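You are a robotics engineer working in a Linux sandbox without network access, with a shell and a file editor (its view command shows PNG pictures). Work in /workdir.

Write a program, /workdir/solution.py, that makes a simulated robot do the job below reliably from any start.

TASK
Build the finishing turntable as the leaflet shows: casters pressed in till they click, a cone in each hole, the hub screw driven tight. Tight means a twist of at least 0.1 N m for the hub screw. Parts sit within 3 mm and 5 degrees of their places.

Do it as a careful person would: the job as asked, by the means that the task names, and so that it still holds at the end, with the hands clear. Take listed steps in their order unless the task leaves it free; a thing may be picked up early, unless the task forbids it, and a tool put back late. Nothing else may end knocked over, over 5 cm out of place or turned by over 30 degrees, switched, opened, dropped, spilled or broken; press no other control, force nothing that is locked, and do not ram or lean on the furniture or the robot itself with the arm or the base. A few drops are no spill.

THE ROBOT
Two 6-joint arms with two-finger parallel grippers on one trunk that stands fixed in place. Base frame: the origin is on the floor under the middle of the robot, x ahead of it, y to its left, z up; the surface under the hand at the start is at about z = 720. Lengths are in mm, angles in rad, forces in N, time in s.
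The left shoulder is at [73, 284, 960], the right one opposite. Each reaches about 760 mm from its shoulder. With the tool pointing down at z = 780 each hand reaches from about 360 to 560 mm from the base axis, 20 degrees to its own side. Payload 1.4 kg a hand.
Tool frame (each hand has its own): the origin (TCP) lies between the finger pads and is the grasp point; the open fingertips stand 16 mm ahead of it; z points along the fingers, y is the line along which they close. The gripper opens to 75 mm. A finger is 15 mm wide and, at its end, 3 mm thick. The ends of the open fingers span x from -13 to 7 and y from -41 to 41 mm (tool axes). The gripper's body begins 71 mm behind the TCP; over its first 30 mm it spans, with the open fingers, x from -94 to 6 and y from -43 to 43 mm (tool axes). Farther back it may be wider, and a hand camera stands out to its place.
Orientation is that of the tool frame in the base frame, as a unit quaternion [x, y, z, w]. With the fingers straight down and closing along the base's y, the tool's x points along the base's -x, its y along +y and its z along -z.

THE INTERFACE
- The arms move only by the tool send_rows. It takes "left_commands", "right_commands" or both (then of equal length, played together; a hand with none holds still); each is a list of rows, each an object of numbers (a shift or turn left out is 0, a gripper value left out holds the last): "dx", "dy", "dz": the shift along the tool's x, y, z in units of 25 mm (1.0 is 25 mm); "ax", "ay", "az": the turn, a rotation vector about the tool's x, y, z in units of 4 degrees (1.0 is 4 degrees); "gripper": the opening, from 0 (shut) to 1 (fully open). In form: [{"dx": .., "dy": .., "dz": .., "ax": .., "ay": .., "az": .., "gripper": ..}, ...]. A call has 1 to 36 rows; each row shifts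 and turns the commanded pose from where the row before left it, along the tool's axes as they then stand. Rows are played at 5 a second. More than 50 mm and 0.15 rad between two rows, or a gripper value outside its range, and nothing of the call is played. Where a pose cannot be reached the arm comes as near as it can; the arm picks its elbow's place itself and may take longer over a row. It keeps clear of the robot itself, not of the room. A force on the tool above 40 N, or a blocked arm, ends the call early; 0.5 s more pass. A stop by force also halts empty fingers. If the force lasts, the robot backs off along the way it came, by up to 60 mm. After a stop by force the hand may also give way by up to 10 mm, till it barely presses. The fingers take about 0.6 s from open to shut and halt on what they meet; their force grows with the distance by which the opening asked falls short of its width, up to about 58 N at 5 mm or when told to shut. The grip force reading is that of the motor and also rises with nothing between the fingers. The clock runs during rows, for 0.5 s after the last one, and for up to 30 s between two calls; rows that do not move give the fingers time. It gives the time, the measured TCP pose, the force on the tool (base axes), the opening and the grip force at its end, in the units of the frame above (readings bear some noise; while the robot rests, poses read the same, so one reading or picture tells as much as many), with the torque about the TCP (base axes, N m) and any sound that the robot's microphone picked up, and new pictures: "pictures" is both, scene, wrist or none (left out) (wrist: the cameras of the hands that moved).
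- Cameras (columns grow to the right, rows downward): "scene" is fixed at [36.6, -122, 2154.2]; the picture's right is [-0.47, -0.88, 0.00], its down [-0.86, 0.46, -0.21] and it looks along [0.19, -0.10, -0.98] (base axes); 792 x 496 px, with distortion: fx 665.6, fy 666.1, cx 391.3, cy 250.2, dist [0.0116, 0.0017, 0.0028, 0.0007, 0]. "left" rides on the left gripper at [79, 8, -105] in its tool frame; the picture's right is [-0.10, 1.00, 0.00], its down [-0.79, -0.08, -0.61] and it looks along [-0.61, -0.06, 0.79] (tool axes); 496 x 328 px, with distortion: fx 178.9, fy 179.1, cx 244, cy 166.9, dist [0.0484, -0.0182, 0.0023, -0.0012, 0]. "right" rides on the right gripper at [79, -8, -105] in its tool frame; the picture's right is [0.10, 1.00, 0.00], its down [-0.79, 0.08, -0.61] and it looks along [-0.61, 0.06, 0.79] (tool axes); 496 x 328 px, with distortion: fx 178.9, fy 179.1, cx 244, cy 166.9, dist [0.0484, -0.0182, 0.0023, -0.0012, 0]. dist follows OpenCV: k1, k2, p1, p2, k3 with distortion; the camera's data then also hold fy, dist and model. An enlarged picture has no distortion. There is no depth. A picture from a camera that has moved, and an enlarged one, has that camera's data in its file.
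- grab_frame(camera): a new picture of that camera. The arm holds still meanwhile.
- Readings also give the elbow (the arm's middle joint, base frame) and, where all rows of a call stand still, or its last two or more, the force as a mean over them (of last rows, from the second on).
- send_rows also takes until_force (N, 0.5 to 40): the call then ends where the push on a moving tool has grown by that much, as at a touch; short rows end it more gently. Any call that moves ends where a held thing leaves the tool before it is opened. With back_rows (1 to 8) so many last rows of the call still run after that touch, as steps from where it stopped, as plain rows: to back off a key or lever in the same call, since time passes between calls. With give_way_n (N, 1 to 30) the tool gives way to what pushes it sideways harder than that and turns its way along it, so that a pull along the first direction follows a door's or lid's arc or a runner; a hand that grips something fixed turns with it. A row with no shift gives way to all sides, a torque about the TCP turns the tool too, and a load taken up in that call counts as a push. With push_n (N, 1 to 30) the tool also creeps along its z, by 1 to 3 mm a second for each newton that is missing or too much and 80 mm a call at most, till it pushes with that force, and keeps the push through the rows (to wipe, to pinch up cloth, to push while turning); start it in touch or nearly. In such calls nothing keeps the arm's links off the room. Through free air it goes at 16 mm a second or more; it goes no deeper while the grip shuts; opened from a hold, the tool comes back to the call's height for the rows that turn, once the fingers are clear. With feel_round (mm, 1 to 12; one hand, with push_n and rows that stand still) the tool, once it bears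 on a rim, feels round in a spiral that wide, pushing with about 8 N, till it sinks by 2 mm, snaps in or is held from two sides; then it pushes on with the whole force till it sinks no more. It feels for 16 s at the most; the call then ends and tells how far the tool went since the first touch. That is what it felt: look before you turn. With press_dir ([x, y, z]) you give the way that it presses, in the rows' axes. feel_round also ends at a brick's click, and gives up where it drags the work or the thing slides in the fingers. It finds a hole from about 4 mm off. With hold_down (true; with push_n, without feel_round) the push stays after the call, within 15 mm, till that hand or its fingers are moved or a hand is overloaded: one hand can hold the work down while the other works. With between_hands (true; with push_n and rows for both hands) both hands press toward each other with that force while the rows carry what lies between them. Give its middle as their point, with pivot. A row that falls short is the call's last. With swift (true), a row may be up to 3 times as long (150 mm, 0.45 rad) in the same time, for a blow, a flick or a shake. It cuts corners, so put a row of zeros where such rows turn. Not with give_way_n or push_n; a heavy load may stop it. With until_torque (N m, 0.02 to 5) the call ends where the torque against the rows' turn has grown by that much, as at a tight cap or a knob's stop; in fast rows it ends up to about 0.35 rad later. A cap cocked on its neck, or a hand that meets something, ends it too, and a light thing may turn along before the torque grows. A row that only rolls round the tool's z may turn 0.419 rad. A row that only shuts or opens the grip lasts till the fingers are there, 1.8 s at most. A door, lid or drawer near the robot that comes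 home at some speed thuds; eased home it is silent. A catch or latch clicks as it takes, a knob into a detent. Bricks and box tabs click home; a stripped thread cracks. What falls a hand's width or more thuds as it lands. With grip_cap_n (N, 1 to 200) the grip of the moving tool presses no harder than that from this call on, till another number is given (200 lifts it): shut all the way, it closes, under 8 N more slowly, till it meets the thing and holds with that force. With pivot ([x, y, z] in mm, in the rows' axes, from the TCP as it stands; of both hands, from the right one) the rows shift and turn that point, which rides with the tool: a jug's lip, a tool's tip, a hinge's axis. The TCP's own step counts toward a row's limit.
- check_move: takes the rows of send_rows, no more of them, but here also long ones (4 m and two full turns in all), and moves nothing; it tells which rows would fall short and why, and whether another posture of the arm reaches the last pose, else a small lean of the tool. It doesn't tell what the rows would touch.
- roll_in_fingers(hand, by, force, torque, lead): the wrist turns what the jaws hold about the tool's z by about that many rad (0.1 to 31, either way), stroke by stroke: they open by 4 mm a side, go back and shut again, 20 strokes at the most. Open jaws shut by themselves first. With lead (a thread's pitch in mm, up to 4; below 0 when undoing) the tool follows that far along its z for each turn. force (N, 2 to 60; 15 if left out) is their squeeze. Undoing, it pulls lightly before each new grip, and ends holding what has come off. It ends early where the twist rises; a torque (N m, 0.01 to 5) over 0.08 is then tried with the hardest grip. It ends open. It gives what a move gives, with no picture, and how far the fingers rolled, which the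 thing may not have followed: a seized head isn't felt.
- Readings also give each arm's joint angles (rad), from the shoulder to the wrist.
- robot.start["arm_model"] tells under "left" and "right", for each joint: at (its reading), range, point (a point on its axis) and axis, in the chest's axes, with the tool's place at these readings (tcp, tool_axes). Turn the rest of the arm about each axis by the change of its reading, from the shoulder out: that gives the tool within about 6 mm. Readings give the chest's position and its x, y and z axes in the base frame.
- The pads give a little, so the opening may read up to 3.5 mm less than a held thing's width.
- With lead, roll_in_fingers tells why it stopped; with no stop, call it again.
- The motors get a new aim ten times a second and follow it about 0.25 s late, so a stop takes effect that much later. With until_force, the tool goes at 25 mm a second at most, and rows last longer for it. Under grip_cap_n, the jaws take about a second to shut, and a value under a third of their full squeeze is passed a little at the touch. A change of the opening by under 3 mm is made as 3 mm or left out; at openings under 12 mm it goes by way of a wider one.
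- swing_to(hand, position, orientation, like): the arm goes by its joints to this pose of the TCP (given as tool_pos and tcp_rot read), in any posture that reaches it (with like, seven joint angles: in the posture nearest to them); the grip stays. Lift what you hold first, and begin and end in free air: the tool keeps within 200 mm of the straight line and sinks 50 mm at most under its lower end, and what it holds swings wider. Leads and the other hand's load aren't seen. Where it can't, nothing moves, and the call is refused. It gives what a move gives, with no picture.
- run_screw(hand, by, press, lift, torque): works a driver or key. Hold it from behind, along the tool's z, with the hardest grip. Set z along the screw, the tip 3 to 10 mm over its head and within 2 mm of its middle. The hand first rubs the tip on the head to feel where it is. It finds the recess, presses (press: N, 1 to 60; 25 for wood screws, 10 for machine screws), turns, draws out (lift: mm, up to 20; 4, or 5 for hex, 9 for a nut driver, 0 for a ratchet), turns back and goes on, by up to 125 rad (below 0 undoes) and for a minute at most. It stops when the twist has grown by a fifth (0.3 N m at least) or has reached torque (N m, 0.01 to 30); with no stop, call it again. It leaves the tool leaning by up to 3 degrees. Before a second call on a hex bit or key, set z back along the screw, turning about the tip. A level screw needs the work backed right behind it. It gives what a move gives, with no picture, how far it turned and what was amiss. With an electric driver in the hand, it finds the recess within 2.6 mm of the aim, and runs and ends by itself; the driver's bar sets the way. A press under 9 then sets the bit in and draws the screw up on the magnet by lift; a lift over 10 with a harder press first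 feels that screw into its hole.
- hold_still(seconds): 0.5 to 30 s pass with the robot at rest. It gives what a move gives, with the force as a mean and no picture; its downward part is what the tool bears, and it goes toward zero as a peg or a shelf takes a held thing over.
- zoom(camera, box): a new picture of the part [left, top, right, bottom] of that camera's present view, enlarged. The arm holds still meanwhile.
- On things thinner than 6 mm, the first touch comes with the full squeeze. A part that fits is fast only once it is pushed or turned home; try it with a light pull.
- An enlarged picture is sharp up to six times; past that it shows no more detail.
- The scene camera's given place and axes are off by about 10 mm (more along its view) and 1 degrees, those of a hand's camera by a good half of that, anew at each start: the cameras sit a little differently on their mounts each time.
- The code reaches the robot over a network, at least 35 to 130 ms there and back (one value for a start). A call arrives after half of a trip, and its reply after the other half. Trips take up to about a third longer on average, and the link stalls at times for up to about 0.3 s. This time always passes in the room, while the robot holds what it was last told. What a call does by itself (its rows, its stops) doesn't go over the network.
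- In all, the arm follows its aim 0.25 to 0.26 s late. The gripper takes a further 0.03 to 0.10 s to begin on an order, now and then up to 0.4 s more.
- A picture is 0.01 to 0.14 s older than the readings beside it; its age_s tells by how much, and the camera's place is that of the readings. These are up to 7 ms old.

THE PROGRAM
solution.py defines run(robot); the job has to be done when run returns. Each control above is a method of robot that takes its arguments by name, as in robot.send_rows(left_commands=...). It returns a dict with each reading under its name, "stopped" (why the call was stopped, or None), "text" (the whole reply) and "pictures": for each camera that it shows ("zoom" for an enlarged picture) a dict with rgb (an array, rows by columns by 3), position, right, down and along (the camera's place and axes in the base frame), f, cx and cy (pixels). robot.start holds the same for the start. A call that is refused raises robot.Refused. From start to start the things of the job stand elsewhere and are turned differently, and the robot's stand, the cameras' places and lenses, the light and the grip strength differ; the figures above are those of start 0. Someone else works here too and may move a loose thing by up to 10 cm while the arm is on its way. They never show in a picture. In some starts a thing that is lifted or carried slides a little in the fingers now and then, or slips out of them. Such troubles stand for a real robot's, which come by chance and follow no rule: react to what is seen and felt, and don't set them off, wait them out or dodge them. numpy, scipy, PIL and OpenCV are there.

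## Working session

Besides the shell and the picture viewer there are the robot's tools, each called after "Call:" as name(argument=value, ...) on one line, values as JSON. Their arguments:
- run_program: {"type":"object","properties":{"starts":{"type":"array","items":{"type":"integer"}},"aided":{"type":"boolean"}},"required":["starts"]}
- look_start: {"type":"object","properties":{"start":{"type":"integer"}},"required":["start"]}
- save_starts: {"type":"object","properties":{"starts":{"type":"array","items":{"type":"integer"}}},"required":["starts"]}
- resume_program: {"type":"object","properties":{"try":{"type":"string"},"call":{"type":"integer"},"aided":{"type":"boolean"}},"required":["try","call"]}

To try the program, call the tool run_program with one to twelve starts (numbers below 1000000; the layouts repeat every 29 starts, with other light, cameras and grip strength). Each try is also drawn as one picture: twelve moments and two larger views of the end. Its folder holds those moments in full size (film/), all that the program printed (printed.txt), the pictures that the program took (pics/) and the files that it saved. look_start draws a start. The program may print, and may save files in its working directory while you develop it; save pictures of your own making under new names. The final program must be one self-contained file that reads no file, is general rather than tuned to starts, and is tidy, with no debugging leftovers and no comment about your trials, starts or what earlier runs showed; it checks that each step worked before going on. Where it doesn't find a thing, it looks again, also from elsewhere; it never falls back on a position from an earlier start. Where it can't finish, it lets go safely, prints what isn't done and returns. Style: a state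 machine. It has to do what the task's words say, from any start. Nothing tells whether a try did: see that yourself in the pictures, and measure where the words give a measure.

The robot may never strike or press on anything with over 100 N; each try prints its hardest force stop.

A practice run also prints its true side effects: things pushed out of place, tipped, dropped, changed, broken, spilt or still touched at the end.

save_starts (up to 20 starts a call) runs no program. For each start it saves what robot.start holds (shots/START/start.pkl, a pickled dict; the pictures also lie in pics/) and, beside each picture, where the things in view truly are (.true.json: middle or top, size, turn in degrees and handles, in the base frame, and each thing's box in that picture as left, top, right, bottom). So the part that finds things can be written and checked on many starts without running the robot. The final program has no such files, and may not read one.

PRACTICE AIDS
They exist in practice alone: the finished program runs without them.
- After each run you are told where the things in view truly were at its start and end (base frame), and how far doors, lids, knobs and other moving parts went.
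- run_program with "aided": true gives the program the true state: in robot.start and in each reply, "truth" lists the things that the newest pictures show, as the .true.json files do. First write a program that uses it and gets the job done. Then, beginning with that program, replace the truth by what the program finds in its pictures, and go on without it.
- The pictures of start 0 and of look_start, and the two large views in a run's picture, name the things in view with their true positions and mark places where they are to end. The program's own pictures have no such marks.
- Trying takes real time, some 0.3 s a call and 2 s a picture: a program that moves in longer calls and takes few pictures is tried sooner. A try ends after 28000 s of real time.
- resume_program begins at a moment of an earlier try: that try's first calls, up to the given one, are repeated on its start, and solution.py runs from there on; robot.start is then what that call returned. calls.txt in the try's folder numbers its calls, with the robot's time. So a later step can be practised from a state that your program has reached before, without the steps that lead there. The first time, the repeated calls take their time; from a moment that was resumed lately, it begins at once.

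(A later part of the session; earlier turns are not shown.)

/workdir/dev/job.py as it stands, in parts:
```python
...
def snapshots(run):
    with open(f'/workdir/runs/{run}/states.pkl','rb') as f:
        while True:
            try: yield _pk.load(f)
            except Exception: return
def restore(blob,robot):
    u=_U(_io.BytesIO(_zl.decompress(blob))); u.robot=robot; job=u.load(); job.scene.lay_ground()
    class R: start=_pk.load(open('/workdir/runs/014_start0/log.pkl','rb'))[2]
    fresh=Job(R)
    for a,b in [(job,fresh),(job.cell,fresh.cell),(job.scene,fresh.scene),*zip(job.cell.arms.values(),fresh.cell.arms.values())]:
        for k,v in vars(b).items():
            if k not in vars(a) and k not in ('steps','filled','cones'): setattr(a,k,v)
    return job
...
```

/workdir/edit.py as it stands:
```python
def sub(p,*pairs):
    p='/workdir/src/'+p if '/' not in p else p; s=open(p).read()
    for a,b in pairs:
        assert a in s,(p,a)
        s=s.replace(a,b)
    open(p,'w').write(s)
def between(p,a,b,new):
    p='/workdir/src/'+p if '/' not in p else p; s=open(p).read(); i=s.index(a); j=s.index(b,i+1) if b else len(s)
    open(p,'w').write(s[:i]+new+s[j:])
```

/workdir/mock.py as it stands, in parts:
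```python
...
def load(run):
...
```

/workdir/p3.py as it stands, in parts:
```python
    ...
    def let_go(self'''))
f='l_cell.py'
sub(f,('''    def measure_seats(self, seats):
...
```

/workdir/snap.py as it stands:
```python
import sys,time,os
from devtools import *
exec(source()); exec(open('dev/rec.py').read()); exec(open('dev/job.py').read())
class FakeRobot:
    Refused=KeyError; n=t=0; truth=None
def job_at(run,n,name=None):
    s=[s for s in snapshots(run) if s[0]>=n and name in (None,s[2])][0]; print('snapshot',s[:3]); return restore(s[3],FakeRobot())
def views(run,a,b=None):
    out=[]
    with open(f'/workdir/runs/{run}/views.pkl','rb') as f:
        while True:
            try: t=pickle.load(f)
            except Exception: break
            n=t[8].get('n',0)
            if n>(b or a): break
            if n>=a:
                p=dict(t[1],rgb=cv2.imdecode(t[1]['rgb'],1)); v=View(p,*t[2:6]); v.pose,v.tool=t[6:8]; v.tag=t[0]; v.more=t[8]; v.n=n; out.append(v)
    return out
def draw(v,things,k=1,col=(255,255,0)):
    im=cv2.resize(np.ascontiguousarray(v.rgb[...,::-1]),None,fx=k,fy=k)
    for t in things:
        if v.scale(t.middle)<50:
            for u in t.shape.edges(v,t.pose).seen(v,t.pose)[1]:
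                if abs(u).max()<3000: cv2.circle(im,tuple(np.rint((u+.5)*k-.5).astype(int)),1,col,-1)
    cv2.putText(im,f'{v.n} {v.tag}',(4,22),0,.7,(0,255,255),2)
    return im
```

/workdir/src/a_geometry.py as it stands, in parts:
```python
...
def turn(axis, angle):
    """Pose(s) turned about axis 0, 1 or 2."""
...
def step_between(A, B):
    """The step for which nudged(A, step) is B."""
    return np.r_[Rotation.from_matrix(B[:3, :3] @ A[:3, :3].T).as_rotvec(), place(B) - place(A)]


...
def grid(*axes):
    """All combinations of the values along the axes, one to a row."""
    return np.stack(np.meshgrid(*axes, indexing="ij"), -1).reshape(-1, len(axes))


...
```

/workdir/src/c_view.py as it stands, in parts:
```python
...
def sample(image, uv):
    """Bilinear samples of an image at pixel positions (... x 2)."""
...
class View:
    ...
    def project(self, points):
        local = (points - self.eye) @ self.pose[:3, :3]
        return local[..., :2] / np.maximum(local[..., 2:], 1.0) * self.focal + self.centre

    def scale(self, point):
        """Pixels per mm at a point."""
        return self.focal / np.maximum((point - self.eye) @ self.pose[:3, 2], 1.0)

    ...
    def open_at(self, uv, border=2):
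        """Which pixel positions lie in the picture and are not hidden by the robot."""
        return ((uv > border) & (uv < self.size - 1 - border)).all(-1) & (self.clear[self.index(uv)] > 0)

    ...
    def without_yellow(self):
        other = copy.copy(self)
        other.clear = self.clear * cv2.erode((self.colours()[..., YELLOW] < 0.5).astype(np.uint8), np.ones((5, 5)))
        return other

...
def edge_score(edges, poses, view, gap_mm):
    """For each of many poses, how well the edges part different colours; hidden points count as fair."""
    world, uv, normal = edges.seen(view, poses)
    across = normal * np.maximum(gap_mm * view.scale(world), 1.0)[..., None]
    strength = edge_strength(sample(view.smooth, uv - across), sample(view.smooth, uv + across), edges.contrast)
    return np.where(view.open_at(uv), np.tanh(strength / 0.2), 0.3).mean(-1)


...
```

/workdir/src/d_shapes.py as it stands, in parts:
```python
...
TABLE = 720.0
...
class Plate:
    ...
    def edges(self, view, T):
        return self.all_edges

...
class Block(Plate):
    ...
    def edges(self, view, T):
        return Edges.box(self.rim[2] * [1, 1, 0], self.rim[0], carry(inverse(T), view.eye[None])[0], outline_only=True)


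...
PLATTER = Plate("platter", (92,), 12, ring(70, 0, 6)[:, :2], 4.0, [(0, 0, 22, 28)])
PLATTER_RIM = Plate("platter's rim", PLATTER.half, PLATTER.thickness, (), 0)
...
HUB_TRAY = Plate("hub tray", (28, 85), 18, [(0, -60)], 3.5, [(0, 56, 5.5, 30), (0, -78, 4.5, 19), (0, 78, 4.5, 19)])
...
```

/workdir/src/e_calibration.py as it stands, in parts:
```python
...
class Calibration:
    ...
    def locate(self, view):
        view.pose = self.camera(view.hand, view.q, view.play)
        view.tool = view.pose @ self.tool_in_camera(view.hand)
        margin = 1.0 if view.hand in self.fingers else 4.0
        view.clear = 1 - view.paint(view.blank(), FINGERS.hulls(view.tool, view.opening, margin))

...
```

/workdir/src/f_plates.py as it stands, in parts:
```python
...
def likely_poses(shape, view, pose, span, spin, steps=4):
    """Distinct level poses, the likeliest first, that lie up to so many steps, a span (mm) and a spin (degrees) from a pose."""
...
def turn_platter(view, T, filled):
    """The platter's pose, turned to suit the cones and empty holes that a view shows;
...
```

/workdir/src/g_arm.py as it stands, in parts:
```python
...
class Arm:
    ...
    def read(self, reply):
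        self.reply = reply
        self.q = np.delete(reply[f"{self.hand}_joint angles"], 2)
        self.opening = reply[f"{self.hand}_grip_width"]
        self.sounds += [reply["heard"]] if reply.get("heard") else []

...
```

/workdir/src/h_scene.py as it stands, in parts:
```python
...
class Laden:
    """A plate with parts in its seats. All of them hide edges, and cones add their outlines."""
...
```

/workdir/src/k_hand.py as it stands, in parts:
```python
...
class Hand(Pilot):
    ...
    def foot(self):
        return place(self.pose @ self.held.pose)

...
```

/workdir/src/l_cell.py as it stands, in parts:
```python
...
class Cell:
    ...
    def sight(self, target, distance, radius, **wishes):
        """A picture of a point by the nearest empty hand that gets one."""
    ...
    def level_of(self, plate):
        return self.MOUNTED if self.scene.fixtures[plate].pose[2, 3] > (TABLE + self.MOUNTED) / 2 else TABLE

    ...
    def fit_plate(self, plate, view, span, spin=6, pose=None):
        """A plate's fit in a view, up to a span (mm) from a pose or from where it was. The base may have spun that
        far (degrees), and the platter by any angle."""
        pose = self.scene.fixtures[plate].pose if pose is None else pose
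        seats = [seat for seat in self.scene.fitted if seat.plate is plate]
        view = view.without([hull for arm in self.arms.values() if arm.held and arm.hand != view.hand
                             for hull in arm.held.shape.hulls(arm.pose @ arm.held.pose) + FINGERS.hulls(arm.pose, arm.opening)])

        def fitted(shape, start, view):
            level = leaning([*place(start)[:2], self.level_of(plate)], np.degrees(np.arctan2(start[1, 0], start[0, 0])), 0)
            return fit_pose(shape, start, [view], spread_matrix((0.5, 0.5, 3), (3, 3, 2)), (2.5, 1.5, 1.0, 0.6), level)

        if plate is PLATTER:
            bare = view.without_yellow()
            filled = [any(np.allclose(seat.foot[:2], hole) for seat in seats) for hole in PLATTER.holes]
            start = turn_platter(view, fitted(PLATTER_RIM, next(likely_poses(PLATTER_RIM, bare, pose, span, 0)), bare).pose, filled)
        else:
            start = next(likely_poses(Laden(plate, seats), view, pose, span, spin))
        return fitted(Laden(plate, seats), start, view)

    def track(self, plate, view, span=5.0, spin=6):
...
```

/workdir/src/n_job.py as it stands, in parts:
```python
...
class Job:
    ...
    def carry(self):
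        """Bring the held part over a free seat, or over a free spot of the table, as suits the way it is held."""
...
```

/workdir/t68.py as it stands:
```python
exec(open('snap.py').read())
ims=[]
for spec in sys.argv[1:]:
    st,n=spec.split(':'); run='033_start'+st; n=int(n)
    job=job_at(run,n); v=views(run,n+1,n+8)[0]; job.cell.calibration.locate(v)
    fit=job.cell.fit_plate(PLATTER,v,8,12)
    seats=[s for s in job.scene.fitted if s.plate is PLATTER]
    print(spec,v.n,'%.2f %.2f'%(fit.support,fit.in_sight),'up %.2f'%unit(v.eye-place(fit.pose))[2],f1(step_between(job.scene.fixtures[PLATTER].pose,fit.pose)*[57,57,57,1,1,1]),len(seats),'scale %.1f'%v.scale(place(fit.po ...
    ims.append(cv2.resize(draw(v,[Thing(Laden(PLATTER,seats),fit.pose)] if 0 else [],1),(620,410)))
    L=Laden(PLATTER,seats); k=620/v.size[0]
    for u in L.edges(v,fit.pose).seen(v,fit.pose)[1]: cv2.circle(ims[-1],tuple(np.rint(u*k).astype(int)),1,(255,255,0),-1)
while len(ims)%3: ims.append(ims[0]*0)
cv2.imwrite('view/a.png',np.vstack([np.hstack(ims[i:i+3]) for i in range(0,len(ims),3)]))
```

```bash
cd /workdir; python t68.py 14:1252 16:842 27:650 16:949 14:1134; sed -n '/^def edge_score/,/^def [a-z]/p' src/c_view.py; sed -n '/^def fit_pose/,/^def [a-z]/p' src/c_view.py
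```

```text
snapshot (1252, 2133.4, 'CHOOSE')
14:1252 1254 0.35 0.99 up 0.89 (0.5 -0.2 2.2 -0.4 -3.1 0.4) 8 scale 1.3
snapshot (842, 1440.0, 'CHOOSE')
16:842 846 0.28 0.98 up 0.88 (0.1 0.7 -3.2 -0.1 1.5 1.5) 6 scale 1.3
snapshot (650, 1087.3, 'CHOOSE')
27:650 654 0.33 0.98 up 0.89 (0.5 -0.8 -2.4 -0.2 0.5 -0.3) 6 scale 1.3
snapshot (949, 1608.8, 'CHECK')
16:949 954 0.31 0.91 up 0.90 (0.3 -0.0 -3.0 1.2 -1.5 -0.0) 8 scale 1.2
snapshot (1134, 1883.8, 'CHECK')
14:1134 1136 0.33 0.91 up 0.90 (0.2 -0.1 -3.1 0.6 0.5 0.3) 8 scale 1.2
def edge_score(edges, poses, view, gap_mm):
    """For each of many poses, how well the edges part different colours; hidden points count as fair."""
    world, uv, normal = edges.seen(view, poses)
    across = normal * np.maximum(gap_mm * view.scale(world), 1.0)[..., None]
    strength = edge_strength(sample(view.smooth, uv - across), sample(view.smooth, uv + across), edges.contrast)
    return np.where(view.open_at(uv), np.tanh(strength / 0.2), 0.3).mean(-1)


class Fit:
    """A fitted pose, the information (6 x 6) that the pictures gave, the share of the shape's edge
    points that were in sight, their number to a view, and the share of them that met an edge."""

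    def __init__(self, pose, information=np.zeros((6, 6)), in_sight=0.0, count=0, support=0.0):
        self.pose, self.information, self.in_sight, self.count, self.support = pose, information, in_sight, count, support


def spread_matrix(degrees, mm, axes=None):
def fit_pose(shape, start, views, prior, reaches=(3.0, 2.0, 1.2, 0.8), anchor=None):
    """Fit a shape's edges in the views, searching as far as the reaches (mm) in turn.
    The prior is an inverse covariance about the anchor pose (or the start)."""
    T, anchor = start, start if anchor is None else anchor
    for reach_mm in reaches:
        rows, gaps, weights, widths, shares = [], [], [], [], []
        for view in views:
            edges = shape.edges(view, T)
            world, uv, normal = edges.seen(view, T)
            keep = view.open_at(uv)
            shares.append(keep.mean())
            if keep.sum() < 5:
                continue
            world, uv, normal = world[keep], uv[keep], normal[keep]
            scale = view.scale(world)
            reach = float(np.clip(reach_mm * np.median(scale), 1.5, 30))
            gap, strength = find_edges(view, uv, normal, edges.contrast[keep], reach)
            lateral = np.c_[normal, -(normal * (uv - view.centre)).sum(1) / view.focal]
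            push = lateral @ view.pose[:3, :3].T * scale[:, None]
            noise = np.hypot(0.5, 0.15 * scale)
            rows.append(np.c_[np.cross(world - place(T), push), push] / noise[:, None])
            gaps.append(gap / noise)
            weights.append(np.tanh(strength / 0.07) ** 2)
            widths.append(np.maximum(0.35 * reach / noise, 1.0))
        if not rows:
            return Fit(T)
        J, gap, weight, width = (np.concatenate(v) for v in (rows, gaps, weights, widths))
        step, pull = np.zeros(6), step_between(T, anchor)
        for slack in (2.0, 1.4, 1.0, 1.0):
            trust = 0.3 * weight / (1 + ((gap - J @ step) / (width * slack)) ** 2) ** 2
            information = J.T @ (J * trust[:, None])
            step = np.linalg.solve(information + prior, J.T @ (trust * gap) + prior @ pull)
        T = nudged(T, step)
    support = float(np.mean(weight * np.exp(-0.5 * ((gap - J @ step) / 1.3) ** 2)))
    return Fit(T, information, max(shares), len(gap) / len(rows), support)
```

```bash
cd /workdir; python - <<'E'
from edit import *
sub('l_cell.py',("""        if plate is PLATTER:
            bare = view.without_yellow()
            filled = [any(np.allclose(seat.foot[:2], hole) for seat in seats) for hole in PLATTER.holes]
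            start = turn_platter(view, fitted(PLATTER_RIM, next(likely_poses(PLATTER_RIM, bare, pose, span, 0)), bare).pose, filled)
        else:
            start = next(likely_poses(Laden(plate, seats), view, pose, span, spin))
        return fitted(Laden(plate, seats), start, view)
""","""        laden = Laden(plate, seats)
        if plate is not PLATTER:
            return fitted(laden, next(likely_poses(laden, view, pose, span, spin)), view)
        bare = view.without_yellow()
        filled = [any(np.allclose(seat.foot[:2], hole) for seat in seats) for hole in PLATTER.holes]
        start = turn_platter(view, fitted(PLATTER_RIM, next(likely_poses(PLATTER_RIM, bare, pose, span, 0)), bare).pose, filled)
        starts = start @ turn(2, np.radians(np.arange(-6, 6.1)))
        return fitted(laden, starts[edge_score(laden.edges(view, start), starts, view, 1.2).argmax()], view)
"""))
E
python t68.py 14:1252 16:842 27:650 16:949 14:1134 | grep -v snap; cat t41.py | head -40
```

```text
14:1252 1254 0.76 0.98 up 0.89 (-0.5 -0.1 -0.0 -1.1 -3.2 -0.6) 8 scale 1.3
16:842 846 0.79 0.98 up 0.88 (0.2 0.4 0.5 -0.3 1.5 1.7) 6 scale 1.3
27:650 654 0.74 0.98 up 0.89 (0.4 -0.5 0.2 0.2 0.2 -0.5) 6 scale 1.3
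16:949 954 0.80 0.90 up 0.90 (0.2 0.3 0.1 1.3 -1.1 0.5) 8 scale 1.2
14:1134 1136 0.73 0.92 up 0.90 (0.2 -0.1 -0.4 0.6 0.6 0.5) 8 scale 1.2
exec(open('snap.py').read())
import re
from t35 import calls
# re-run every EXAMINE of some runs and compare with the truth
def cases(run):
    S=list(snapshots(run)); C=dict(calls(run)); V=[v for v in views(run,60,9999) if v.tag=='EXAMINE']
    for s,nx in zip(S,S[1:]):
        vs=[v for v in V if s[0]<v.n<=nx[0]]
        if s[2]=='EXAMINE' and vs: yield s,vs,C[vs[-1].n][2].get('truth') or []
if __name__=='__main__':
  ims=[]; tot=bad=0
  for run in sys.argv[1].split(','):
    run=run if '_' in run else '031_start'+run; off=None
    for s,vs,T in cases(run):
        job=restore(s[3],FakeRobot()); part=job.part; sc=job.scene
        if off is None: off=place(sc.fixtures[BASE].pose)[:2]-next(t for n,c in calls(run) for t in c[2].get('truth') or [] if t['name']=='turntable base')['centre'][:2]
        if part.shape is PLATTER or len(sys.argv)>2 and not re.search(sys.argv[2],part.shape.name): continue
        if len(vs)==1 and not os.environ.get('ALL') or part.middle[2]>770: continue
        for v in vs: job.cell.calibration.locate(v)
        T=[t for t in T if NAMES.get(t['name']) is part.shape and length(t['centre'][:2]+off-part.middle[:2])<35]
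        found=[g for g in find_parts(sc,[Evidence(v,sc) for v in vs],job.wanted,part.middle,60,0.36) if g.shape is part.shape]
        g=min(found,key=lambda g:length(g.middle-part.middle),default=None); tot+=1
        if os.environ.get('ALL'): print(run,s[0],len(vs),part.shape.name,g and 't%.0f a%.2f s%.2f'%(tilt_of(g.pose),g.agreement,0),[t['tilt'] for t in T])
        if part.shape is SCREW: print(run,s[0],'screw',g and '%.2f'%g.agreement); continue
        t=min(T,key=lambda t:length(t['centre'][:2]+off-(g or part).middle[:2]),default=None)
        fold=lambda x:min(x,180-x) if part.shape is SLEEVE else x
        ok=(t is None and (g is None or length(g.middle-part.middle)>30)) or (t and g and abs(fold(tilt_of(g.pose))-fold(t['tilt']))<8 and g.agreement>.3)
        if not ok:
            bad+=1; print(run,s[0],part.shape.name,g and 't%.0f a%.2f s%.2f'%(tilt_of(g.pose),g.agreement,0),t and (t['centre'],t['tilt']))
            for v in vs: v.tag=run[9:]; ims.append(cv2.resize(draw(v,found),(392,260)))
  print(tot,bad); ims=ims[:25]
  while len(ims)%5: ims.append(ims[0]*0)
  if ims: cv2.imwrite('view/a.png',np.vstack([np.hstack(ims[i:i+5]) for i in range(0,len(ims),5)]))
```

```bash
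cd /workdir; (python t41.py 033_start1,033_start4,033_start5,033_start14,033_start16,033_start23,033_start24,033_start27,033_start28 cone > t41.out 2>&1 &) 
cat > t69.py <<'E'
exec(open('snap.py').read())
# platter tracking: new fit against the logged one
import re
for run in sys.argv[1:]:
    run='033_start'+run; S=list(snapshots(run))
    log={int(m[2]):float(m[1]) for m in re.finditer(r'plate turntable platter (\S+) sight.*#(\d+)',open(f'runs/{run}/out.txt').read())}
    log=log or {int(m[2]):float(m[1]) for m in re.finditer(r'plate platter (\S+) sight.*#(\d+)',open(f'runs/{run}/out.txt').read())}
    out=[]
    for v in views(run,300,9999):
        if v.n not in log or v.tag not in('INSERT','CARRY','CHECK'): continue
        s=[s for s in S if s[0]<v.n][-1]; job=restore(s[3],FakeRobot())
        if PLATTER not in job.scene.fixtures or job.cell.level_of(PLATTER)==TABLE: continue
        if len(out)%1: continue
        fit=job.cell.fit_plate(PLATTER,v,10,12); out.append((v.n,log[v.n],fit.support))
    o=np.array(out); print(run,len(o),'mean old %.2f new %.2f'%tuple(o[:,1:].mean(0)),'worse',[(int(n),a,round(b,2)) for n,a,b in o if b<a-.06],'better',[(int(n),a,round(b,2)) for n,a,b in o if b>a+.1])
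E
timeout 550 python t69.py 14 16 27
```

```text
033_start14 62 mean old 0.72 new 0.69 worse [(702, np.float64(0.77), np.float64(0.57)), (705, np.float64(0.65), np.float64(0.51)), (714, np.float64(0.7), np.float64(0.61)), (770, np.float64(0.69), np.float64(0.61)), (777, np.float64(0.7), np.float64(0.62)), (779, np.float64(0.69), np.float64(0.62)), (797, np.float64(0.71), np.float64(0.64)), (849, np.float64(0.75), np.float64(0.66)), (852, np.float64(0.77), np.float64(0.69)), (857, np.float64(0.75), np.float64(0.65)), (953, np.float64(0.76), np.float64(0.61)), (956, np.float64(0.76), np.float64(0.62)), (963, np.float64(0.69), np.float64(0.58)), (965, np.float64(0.73), np.float64(0.61)), (971, np.float64(0.73), np.float64(0.64)), (973, np.float64(0.74), np.float64(0.64)), (981, np.float64(0.74), np.float64(0.63)), (983, np.float64(0.74), np.float64(0.63)), (1001, np.float64(0.73), np.float64(0.63)), (1003, np.float64(0.72), np.float64(0.62)), (1019, np.float64(0.75), np.float64(0.64)), (1021, np.float64(0.73), np.float64(0.63)), (1039, np.float64(0.73), np.float64(0.62)), (1041, np.float64(0.73), np.float64(0.63)), (1054, np.float64(0.73), np.float64(0.64)), (1056, np.float64(0.74), np.float64(0.63)), (1101, np.float64(0.68), np.float64(0.59)), (1114, np.float64(0.7), np.float64(0.62)), (1123, np.float64(0.71), np.float64(0.61))] better [(744, np.float64(0.52), np.float64(0.78)), (1136, np.float64(0.33), np.float64(0.73)), (1138, np.float64(0.18), np.float64(0.78))]
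033_start16 37 mean old 0.72 new 0.69 worse [(724, np.float64(0.81), np.float64(0.68)), (727, np.float64(0.82), np.float64(0.67)), (781, np.float64(0.78), np.float64(0.56)), (784, np.float64(0.8), np.float64(0.6)), (790, np.float64(0.8), np.float64(0.57)), (792, np.float64(0.81), np.float64(0.59)), (798, np.float64(0.82), np.float64(0.71)), (877, np.float64(0.78), np.float64(0.67)), (880, np.float64(0.79), np.float64(0.64)), (885, np.float64(0.77), np.float64(0.62)), (887, np.float64(0.78), np.float64(0.64)), (929, np.float64(0.69), np.float64(0.51)), (932, np.float64(0.64), np.float64(0.43)), (940, np.float64(0.59), np.float64(0.48)), (942, np.float64(0.59), np.float64(0.49))] better [(825, np.float64(0.43), np.float64(0.58)), (954, np.float64(0.31), np.float64(0.8)), (956, np.float64(0.18), np.float64(0.78))]
033_start27 55 mean old 0.71 new 0.67 worse [(448, np.float64(0.82), np.float64(0.67)), (450, np.float64(0.82), np.float64(0.68)), (457, np.float64(0.82), np.float64(0.67)), (459, np.float64(0.84), np.float64(0.74)), (500, np.float64(0.76), np.float64(0.67)), (553, np.float64(0.74), np.float64(0.63)), (556, np.float64(0.78), np.float64(0.64)), (561, np.float64(0.8), np.float64(0.59)), (563, np.float64(0.79), np.float64(0.62)), (566, np.float64(0.8), np.float64(0.61)), (568, np.float64(0.78), np.float64(0.65)), (576, np.float64(0.81), np.float64(0.62)), (578, np.float64(0.79), np.float64(0.66)), (588, np.float64(0.79), np.float64(0.67)), (607, np.float64(0.83), np.float64(0.57)), (610, np.float64(0.79), np.float64(0.46)), (619, np.float64(0.81), np.float64(0.51)), (639, np.float64(0.75), np.float64(0.68)), (642, np.float64(0.76), np.float64(0.6)), (688, np.float64(0.66), np.float64(0.6)), (691, np.float64(0.69), np.float64(0.6)), (697, np.float64(0.65), np.float64(0.55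)), (703, np.float64(0.67), np.float64(0.61)), (706, np.float64(0.69), np.float64(0.59)), (711, np.float64(0.66), np.float64(0.55)), (720, np.float64(0.69), np.float64(0.59)), (769, np.float64(0.72), np.float64(0.65)), (771, np.float64(0.72), np.float64(0.64))] better [(699, np.float64(0.41), np.float64(0.55)), (713, np.float64(0.24), np.float64(0.56)), (728, np.float64(0.27), np.float64(0.57)), (730, np.float64(0.27), np.float64(0.58)), (808, np.float64(0.52), np.float64(0.73)), (818, np.float64(0.39), np.float64(0.71))]
```

```bash
cd /workdir; sed -n '/^class Plate/,/^class [A-Z]/p' src/d_shapes.py; sed -n '255,302p' src/d_shapes.py; cat t41.out
```

```text
class Plate:
    """A flat wooden part with holes; its origin is the middle of its underside.
    Pillars and screw heads on it are given as x, y, radius and height of the top."""

    def __init__(self, name, half, thickness, holes, hole_radius, pillars=()):
        self.name, self.half, self.thickness, self.pillars = name, half, thickness, pillars
        self.holes, self.hole_radius = np.array(holes, float).reshape(-1, 2), hole_radius
        self.turns = 6 if len(half) == 1 else 2
        if len(half) == 1:
            self.rim = ring(half[0], thickness, 40)
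            self.outline = Edges.circle(half[0], thickness, 90, contrast=-1)
        else:
            self.rim = np.array([[a * half[0], b * half[1], thickness] for a, b in ((1, 1), (-1, 1), (-1, -1), (1, -1))])
            self.outline = Edges.join([Edges.line(a, b, unit((a + b) * [1, 1, 0]), 20, -1)
                                       for a, b in zip(self.rim, np.roll(self.rim, -1, 0))])
        self.all_edges = Edges.join([self.outline] + [Edges.circle(hole_radius, thickness, 16, hole, 1)
                                                      for hole in self.holes])
        self.extent, self.middle = length(self.rim).max() + 10, np.array([[0, 0, thickness / 2]])
        self.spheres = np.c_[ring(half[0] - thickness / 2, thickness / 2, 36), np.full(36, thickness / 2)]

    def hole(self, index):
        return np.r_[self.holes[index], self.thickness]

    def turned_like(self, T, other):
        """Of the poses that look the same as T, the one nearest to the other."""
        poses = T @ turn(2, 2 * np.pi * np.arange(self.turns) / self.turns)
        return poses[(poses[:, :3, 0] @ other[:3, 0]).argmax()]

    def edges(self, view, T):
        return self.all_edges

    def hulls(self, T):
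        pillars = [np.r_[ring(radius, self.thickness, 12, (x, y)), ring(radius, top, 12, (x, y))]
                   for x, y, radius, top in self.pillars]
        return [carry(T, points) for points in [np.r_[self.rim, self.rim * [1, 1, 0]]] + pillars]

    def emboss(self, ground, T):
        FINE.fill(ground, carry(T, self.rim * [*1 - 2.5 / np.resize(self.half, 2), 1]), T[2, 3] + self.thickness)
        for hole in self.holes:
            FINE.fill(ground, carry(T, ring(self.hole_radius + 1.2, 0, 16, hole)), T[2, 3])
        for x, y, radius, top in self.pillars:
            FINE.fill(ground, carry(T, ring(radius - 1.2, 0, 16, (x, y))), T[2, 3] + top)

    def distance(self, points):
        if len(self.half) == 1:
            nearest = pillar_distance(points, 0, 0, self.half[0], 0, self.thickness)
        else:
            nearest = box_distance(points, self.rim[2] * [1, 1, 0], self.rim[0])
        for x, y, radius, top in self.pillars:
            nearest = np.minimum(nearest, pillar_distance(points, x, y, radius, 0, top))
        return nearest


class Block(Plate):

class Balls:
    """Spheres given as rows of x, y, z and radius."""

    def __init__(self, spheres):
        self.spheres, self.middle = spheres, spheres[:, :3].mean(0)[None]
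        self.extent = (length(spheres[:, :3] - self.middle) + spheres[:, 3]).max()

    def distance(self, points):
        return np.minimum.reduce([length(points - ball[:3]) - ball[3] for ball in self.spheres])


FINGERS, DRIVER = Fingers(), Driver()
BASE = Plate("base", (86, 86), 21, ring(64, 0, 6)[:, :2], 8.0, [(0, 0, 6, 67)])
PLATTER = Plate("platter", (92,), 12, ring(70, 0, 6)[:, :2], 4.0, [(0, 0, 22, 28)])
PLATTER_RIM = Plate("platter's rim", PLATTER.half, PLATTER.thickness, (), 0)
CASTER_TRAY = Plate("caster tray", (48, 78), 18, grid([-27, 27], [-54, 0, 54]), 8.7, [(0, y, 4.5, 19) for y in (-71, 71)])
CONE_TRAY = Plate("cone tray", (53, 88), 18, grid([-30, 30], [-60, 0, 60]), 4.7, [(0, y, 4.5, 19) for y in (-81, 81)])
HUB_TRAY = Plate("hub tray", (28, 85), 18, [(0, -60)], 3.5, [(0, 56, 5.5, 30), (0, -78, 4.5, 19), (0, 78, 4.5, 19)])
BLOCK = Block("driver block", (35, 52.5), 70, [(0, 0)], 4.5)

CONE = Solid("cone", [(0, 0), (2.9, 0), (3.9, 1), (3.9, 8), (14, 8), (14, 17.8), (1, 45.6), (0, 46)], YELLOW, (0, 38, 115))
CASTER = Solid("caster", [(0, 0), (6.7, 0), (7.9, 1.2), (7.9, 10), (11, 10), (11, 19), (10, 20), (6.2, 20), (4.5, 22.4),
                          (2, 23.7), (0, 24)], STEEL, (0, 72), (90, 155, 180), metal=True)
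SLEEVE = Solid("sleeve", [(7.2, 0), (9, 0), (10, 1), (10, 45), (9, 46), (7.2, 46), (6.2, 45), (6.2, 1)],
               YELLOW, (0, 90), metal=True, bore=6.2)
WASHER = Solid("washer", [(3.3, 3.6), (10.2, 3.6), (10.2, 0.8), (11, 0), (17, 0), (17, 8), (16, 9), (4.1, 9), (3.3, 8.2)],
               BLACK, (0, 90, 180), metal=True, bore=3.3)
SCREW = Solid("screw", [(0, 0), (2.9, 0), (2.9, 16), (5.4, 16), (5.4, 18.5), (4, 20), (0, 20)], STEEL, (81, 180), metal=True)
HEAD = Solid("screw head", [(0, 13), (2.9, 13), *SCREW.profile[2:]], STEEL, ())
BIT = Solid("bit", [(0, 0), (0.8, 0), (2.8, 8.5), (2.8, 24.5), (3.4, 25), (3.4, 86), (8.5, 86), (14.3, 94), (14.3, 113), (0, 113)], STEEL, ())
SHAFT = Rod("shaft", BIT.profile, STEEL, ())


def handled(shape, width, grips, stages, weight):
    """Tell how a part is handled: its width (mm) between the fingers, the heights on its axis at which they
    take it, the tilts at which it may be set down on the table, and its weight (N)."""
    shape.width, shape.grips, shape.stages, shape.weight = width, grips, stages, weight


handled(CONE, 28, [15], (0, 41, 115), 0.1)
handled(CASTER, 22, [17], (0, 72, 100), 0.3)
handled(SLEEVE, 20, [36], (0, 90), 0.7)
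handled(WASHER, 34, [6, 3], (0, 12, 90, 95, 180), 0.1)
handled(SCREW, 10.8, [17.5], (81,), 0.05)
handled(PLATTER, 44, [19.5], (0,), 2.0)
handled(DRIVER, 43, range(150, 200, 8), (), 4.3)
KIT = {CASTER: 6, SLEEVE: 1, CONE: 6, WASHER: 1, SCREW: 1}
```

```bash
cd /workdir; cat > t69.py <<'E'
exec(open('snap.py').read())
import re
old=open('bak/src_033/l_cell.py').read(); G=dict(globals()); exec(old,G); oldfit=G['Cell'].fit_plate
for run in sys.argv[1:]:
    run='033_start'+run; S=list(snapshots(run))
    log={int(m[2]):float(m[1]) for m in re.finditer(r'plate platter (\S+) sight.*#(\d+)',open(f'runs/{run}/out.txt').read())}
    out=[]
    for v in views(run,300,9999):
        if v.n not in log or v.tag not in('INSERT','CARRY','CHECK'): continue
        s=[s for s in S if s[0]<v.n][-1]; job=restore(s[3],FakeRobot())
        if PLATTER not in job.scene.fixtures or job.cell.level_of(PLATTER)==TABLE: continue
        fit=job.cell.fit_plate(PLATTER,v,10,12); of=oldfit(job.cell,PLATTER,v,10,12); out.append((v.n,of.support,fit.support,log[v.n],np.degrees(step_between(of.pose,fit.pose)[2])))
    o=np.array(out); print(run,len(o),'mean old %.2f new %.2f log %.2f'%tuple(o[:,1:4].mean(0)),'worse',[f'{n:.0f} {a:.2f} {b:.2f} {d:.1f}' for n,a,b,c,d in o if b<a-.03],'better',[f'{n:.0f} {a:.2f} {b:.2f} {d:.1f}' for n,a,b,c,d in o if b>a+.03])
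E
timeout 550 python t69.py 14 16 27; cat t41.out
```

```text
033_start14 62 mean old 0.67 new 0.69 log 0.72 worse [] better ['637 0.75 0.79 0.1', '650 0.69 0.79 0.3', '744 0.52 0.78 1.1', '1112 0.51 0.63 -0.6', '1114 0.50 0.62 -0.4', '1136 0.34 0.73 2.7']
033_start16 37 mean old 0.67 new 0.69 log 0.72 worse [] better ['954 0.31 0.80 3.0', '956 0.61 0.78 1.0']
033_start27 55 mean old 0.65 new 0.67 log 0.71 worse [] better ['691 0.25 0.60 -3.5', '717 0.40 0.60 -1.1', '816 0.35 0.72 2.6']
033_start14 681 cone t9 a0.54 s0.00 ([387.0, -143.0, 743.0], 0)
24 1
```

```bash
cd /workdir; ls runs | tr '\n' ' '; ls shots | tr '\n' ' '; python - <<'E'
import json,glob
f=sorted(glob.glob('shots/26/pics/*scene*.true.json')+glob.glob('runs/033_start26/**/*.true.json',recursive=True))[:1]
print(f)
for t in json.load(open(f[0])) if isinstance(json.load(open(f[0])),list) else json.load(open(f[0])).get('things',[]):
    if 'hub' in t['name'] or 'tray' in t['name']: print(t)
E
```

```text
002_start1 004_start4 005_start4 006_start1 006_start4 006_start7 007_start1 007_start14 007_start2 008_start16 008_start25 009_start0 009_start11 009_start13 009_start14 009_start17 009_start18 009_start2 009_start22 009_start25 009_start26 009_start4 009_start9 010_start14 010_start2 010_start9 011_start2 011_start9 012_start9 013_start11 014_start0 014_start14 014_start17 014_start18 014_start2 014_start22 014_start25 014_start26 014_start4 014_start9 015_start0 015_start11 015_start17 016_start11 016_start17 017_start0 018_start0 018_start14 018_start7 019_start0 020_start0 021_start0 021_start1 021_start2 021_start4 022_start0 023_start0 024_start0 025_start0 026_start0 027_start0 028_start0 029_start0 029_start1 029_start3 029_start5 030_start0 030_start10 030_start11 030_start13 030_start19 030_start2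 030_start21 030_start25 030_start6 030_start7 030_start9 031_start1 031_start12 031_start14 031_start15 031_start17 031_start18 031_start22 031_start26 031_start3 031_start4 031_start8 032_start5 033_start1 033_start14 033_start16 033_start18 033_start20 033_start23 033_start24 033_start26 033_start27 033_start28 033_start4 033_start5 m013_start11 m014_start14 m014_start17 m014_start18 m014_start2 m014_start22 m014_start25 m014_start26 m014_start4 m014_start9 m029_start0 m029_start1 m029_start3 m029_start5 0 1 10 11 12 13 14 15 16 17 18 19 2 20 21 22 23 24 25 26 27 28 3 4 5 6 7 8 9 ['shots/26/pics/000_scene.true.json']
{'name': 'hub washer', 'centre': [294.0, 259.0, 742.0], 'size': [34.0, 34.0, 9.0], 'yaw': -88.0, 'tilt': 0, 'foot_top_z': [738.0, 747.0], 'box': [429, 349, 449, 365]}
```

```bash
cd /workdir; rm -rf runs/m0*; cat > t70.py <<'E'
exec(open('snap.py').read())
import glob
ims=[]
for d in sorted(glob.glob('runs/033_*')+glob.glob('runs/030_*')+glob.glob('runs/031_*'),key=lambda d:(int(d.split('start')[1]),d)):
    run=d[5:]
    try: job=restore(next(snapshots(run))[3],FakeRobot())
    except Exception as e: print(run,e); continue
    tray=job.scene.fixtures.get(HUB_TRAY)
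    if tray is None: print(run,'no tray'); continue
    V=[v for v in views(run,0,60) if v.tag=='SURVEY']
    for v in V: job.cell.calibration.locate(v)
    ends=carry(tray.pose,np.array([[0,70,18],[0,-70,18]]))
    v=max(V,key=lambda v:v.open_at(v.project(ends)).sum()+v.scale(tray.middle)*(v.scale(tray.middle)<50)/10)
    P=carry(tray.pose,np.array([[-40,-95,18],[-40,95,18],[40,95,18],[40,-95,18]]))
    H=cv2.getPerspectiveTransform(np.float32([[0,0],[285,0],[285,120],[0,120]]),np.float32(v.project(P)))
    im=cv2.warpPerspective(np.ascontiguousarray(v.rgb[...,::-1]),H,(285,120),flags=cv2.WARP_INVERSE_MAP|cv2.INTER_CUBIC)
    cv2.putText(im,run.replace('start',''),(2,12),0,.45,(0,255,255),1); ims.append(im)
while len(ims)%5: ims.append(ims[0]*0)
cv2.imwrite('view/a.png',np.vstack([np.hstack(ims[i:i+5]) for i in range(0,len(ims),5)]))
E
python t70.py
```

```text
031_start18 no tray
```

View /workdir/view/a.png

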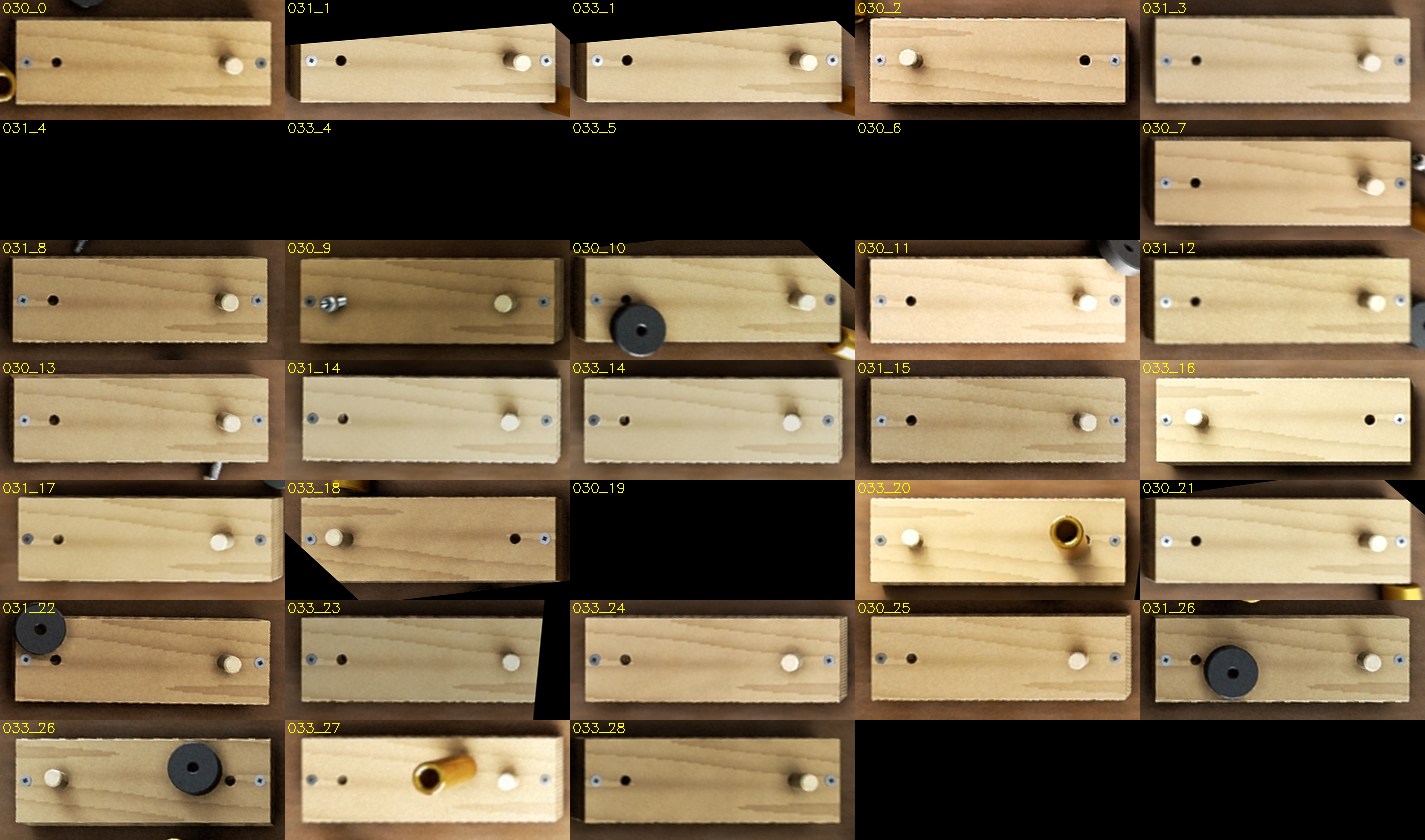

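```bash
cd /workdir; grep -n "def open_at" -A6 src/c_view.py; grep -n "def sample" -A8 src/c_view.py; grep -n "def scale" -A5 src/c_view.py; cat > t71.py <<'E'
exec(open('snap.py').read())
import glob
def shade(views, point):
    spots = point + grid(range(-5, 6), range(-5, 6), [0])
    shown = [view for view in views if view.scale(point) < 50 and view.open_at(view.project(spots)).all()]
    return np.median([sample(view.smooth, view.project(spots))[:, 0].min() for view in shown] or [255]),len(shown)
for d in sorted(glob.glob('runs/033_*')+glob.glob('runs/030_*')+glob.glob('runs/031_*'),key=lambda d:(int(d.split('start')[1]),d)):
    run=d[5:]
    job=restore(next(snapshots(run))[3],FakeRobot())
    tray=job.scene.fixtures.get(HUB_TRAY)
    if tray is None: continue
    V=[v for v in views(run,0,60) if v.tag=='SURVEY']
    for v in V: job.cell.calibration.locate(v)
    print(run[1:].replace('start',''),*['%.0f/%d'%shade(V,p) for p in carry(tray.pose,np.array([[0,-60,18],[0,60,18]]))],end=' | ')
E
python t71.py
```

```text
59:    def open_at(self, uv, border=2):
60-        """Which pixel positions lie in the picture and are not hidden by the robot."""
61-        return ((uv > border) & (uv < self.size - 1 - border)).all(-1) & (self.clear[self.index(uv)] > 0)
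62-
63-    def index(self, uv):
64-        column, row = np.moveaxis(np.clip(uv + 0.5, 0, self.size - 1).astype(int), -1, 0)
65-        return row, column
17:def sample(image, uv):
18-    """Bilinear samples of an image at pixel positions (... x 2)."""
19-    flat = np.asarray(uv, np.float32).reshape(-1, 2)
20-    count = len(flat)
21-    grid = np.zeros((-(-max(count, 1) // 1024) * 1024, 2), np.float32)
22-    grid[:count] = flat
23-    out = cv2.remap(image, grid.reshape(-1, 1024, 2), None, cv2.INTER_LINEAR, borderMode=cv2.BORDER_REPLICATE)
24-    return out.reshape((-1,) + image.shape[2:])[:count].reshape(np.shape(uv)[:-1] + image.shape[2:])
25-
47:    def scale(self, point):
48-        """Pixels per mm at a point."""
49-        return self.focal / np.maximum((point - self.eye) @ self.pose[:3, 2], 1.0)
50-
51-    def rays(self, uv):
52-        flat = (np.asarray(uv, float) - self.centre) / self.focal
30_0 27/4 100/4 | 31_1 23/10 88/7 | 33_1 18/8 94/5 | 30_2 91/3 15/4 | 31_3 22/3 143/2 | 31_4 28/7 119/6 | 33_4 30/8 113/6 | 33_5 16/3 122/2 | 30_6 21/4 82/2 | 30_7 23/6 96/5 | 31_8 17/4 107/3 | 30_9 49/7 87/6 | 30_10 8/7 103/5 | 30_11 18/3 175/2 | 31_12 32/5 126/3 | 30_13 38/5 143/3 | 31_14 36/5 86/3 | 33_14 34/5 109/3 | 31_15 23/3 110/3 | 33_16 113/2 38/5 | 31_17 30/4 93/3 | 33_18 111/4 18/6 | 30_19 22/4 147/3 | 33_20 151/2 93/3 | 30_21 33/8 101/6 | 31_22 14/4 109/2 | 33_23 21/5 86/3 | 33_24 23/3 109/3 | 30_25 27/4 109/4 | 31_26 17/4 93/2 | 33_26 100/2 13/4 | 33_27 44/4 146/2 | 33_28 20/5 99/3 | 
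```

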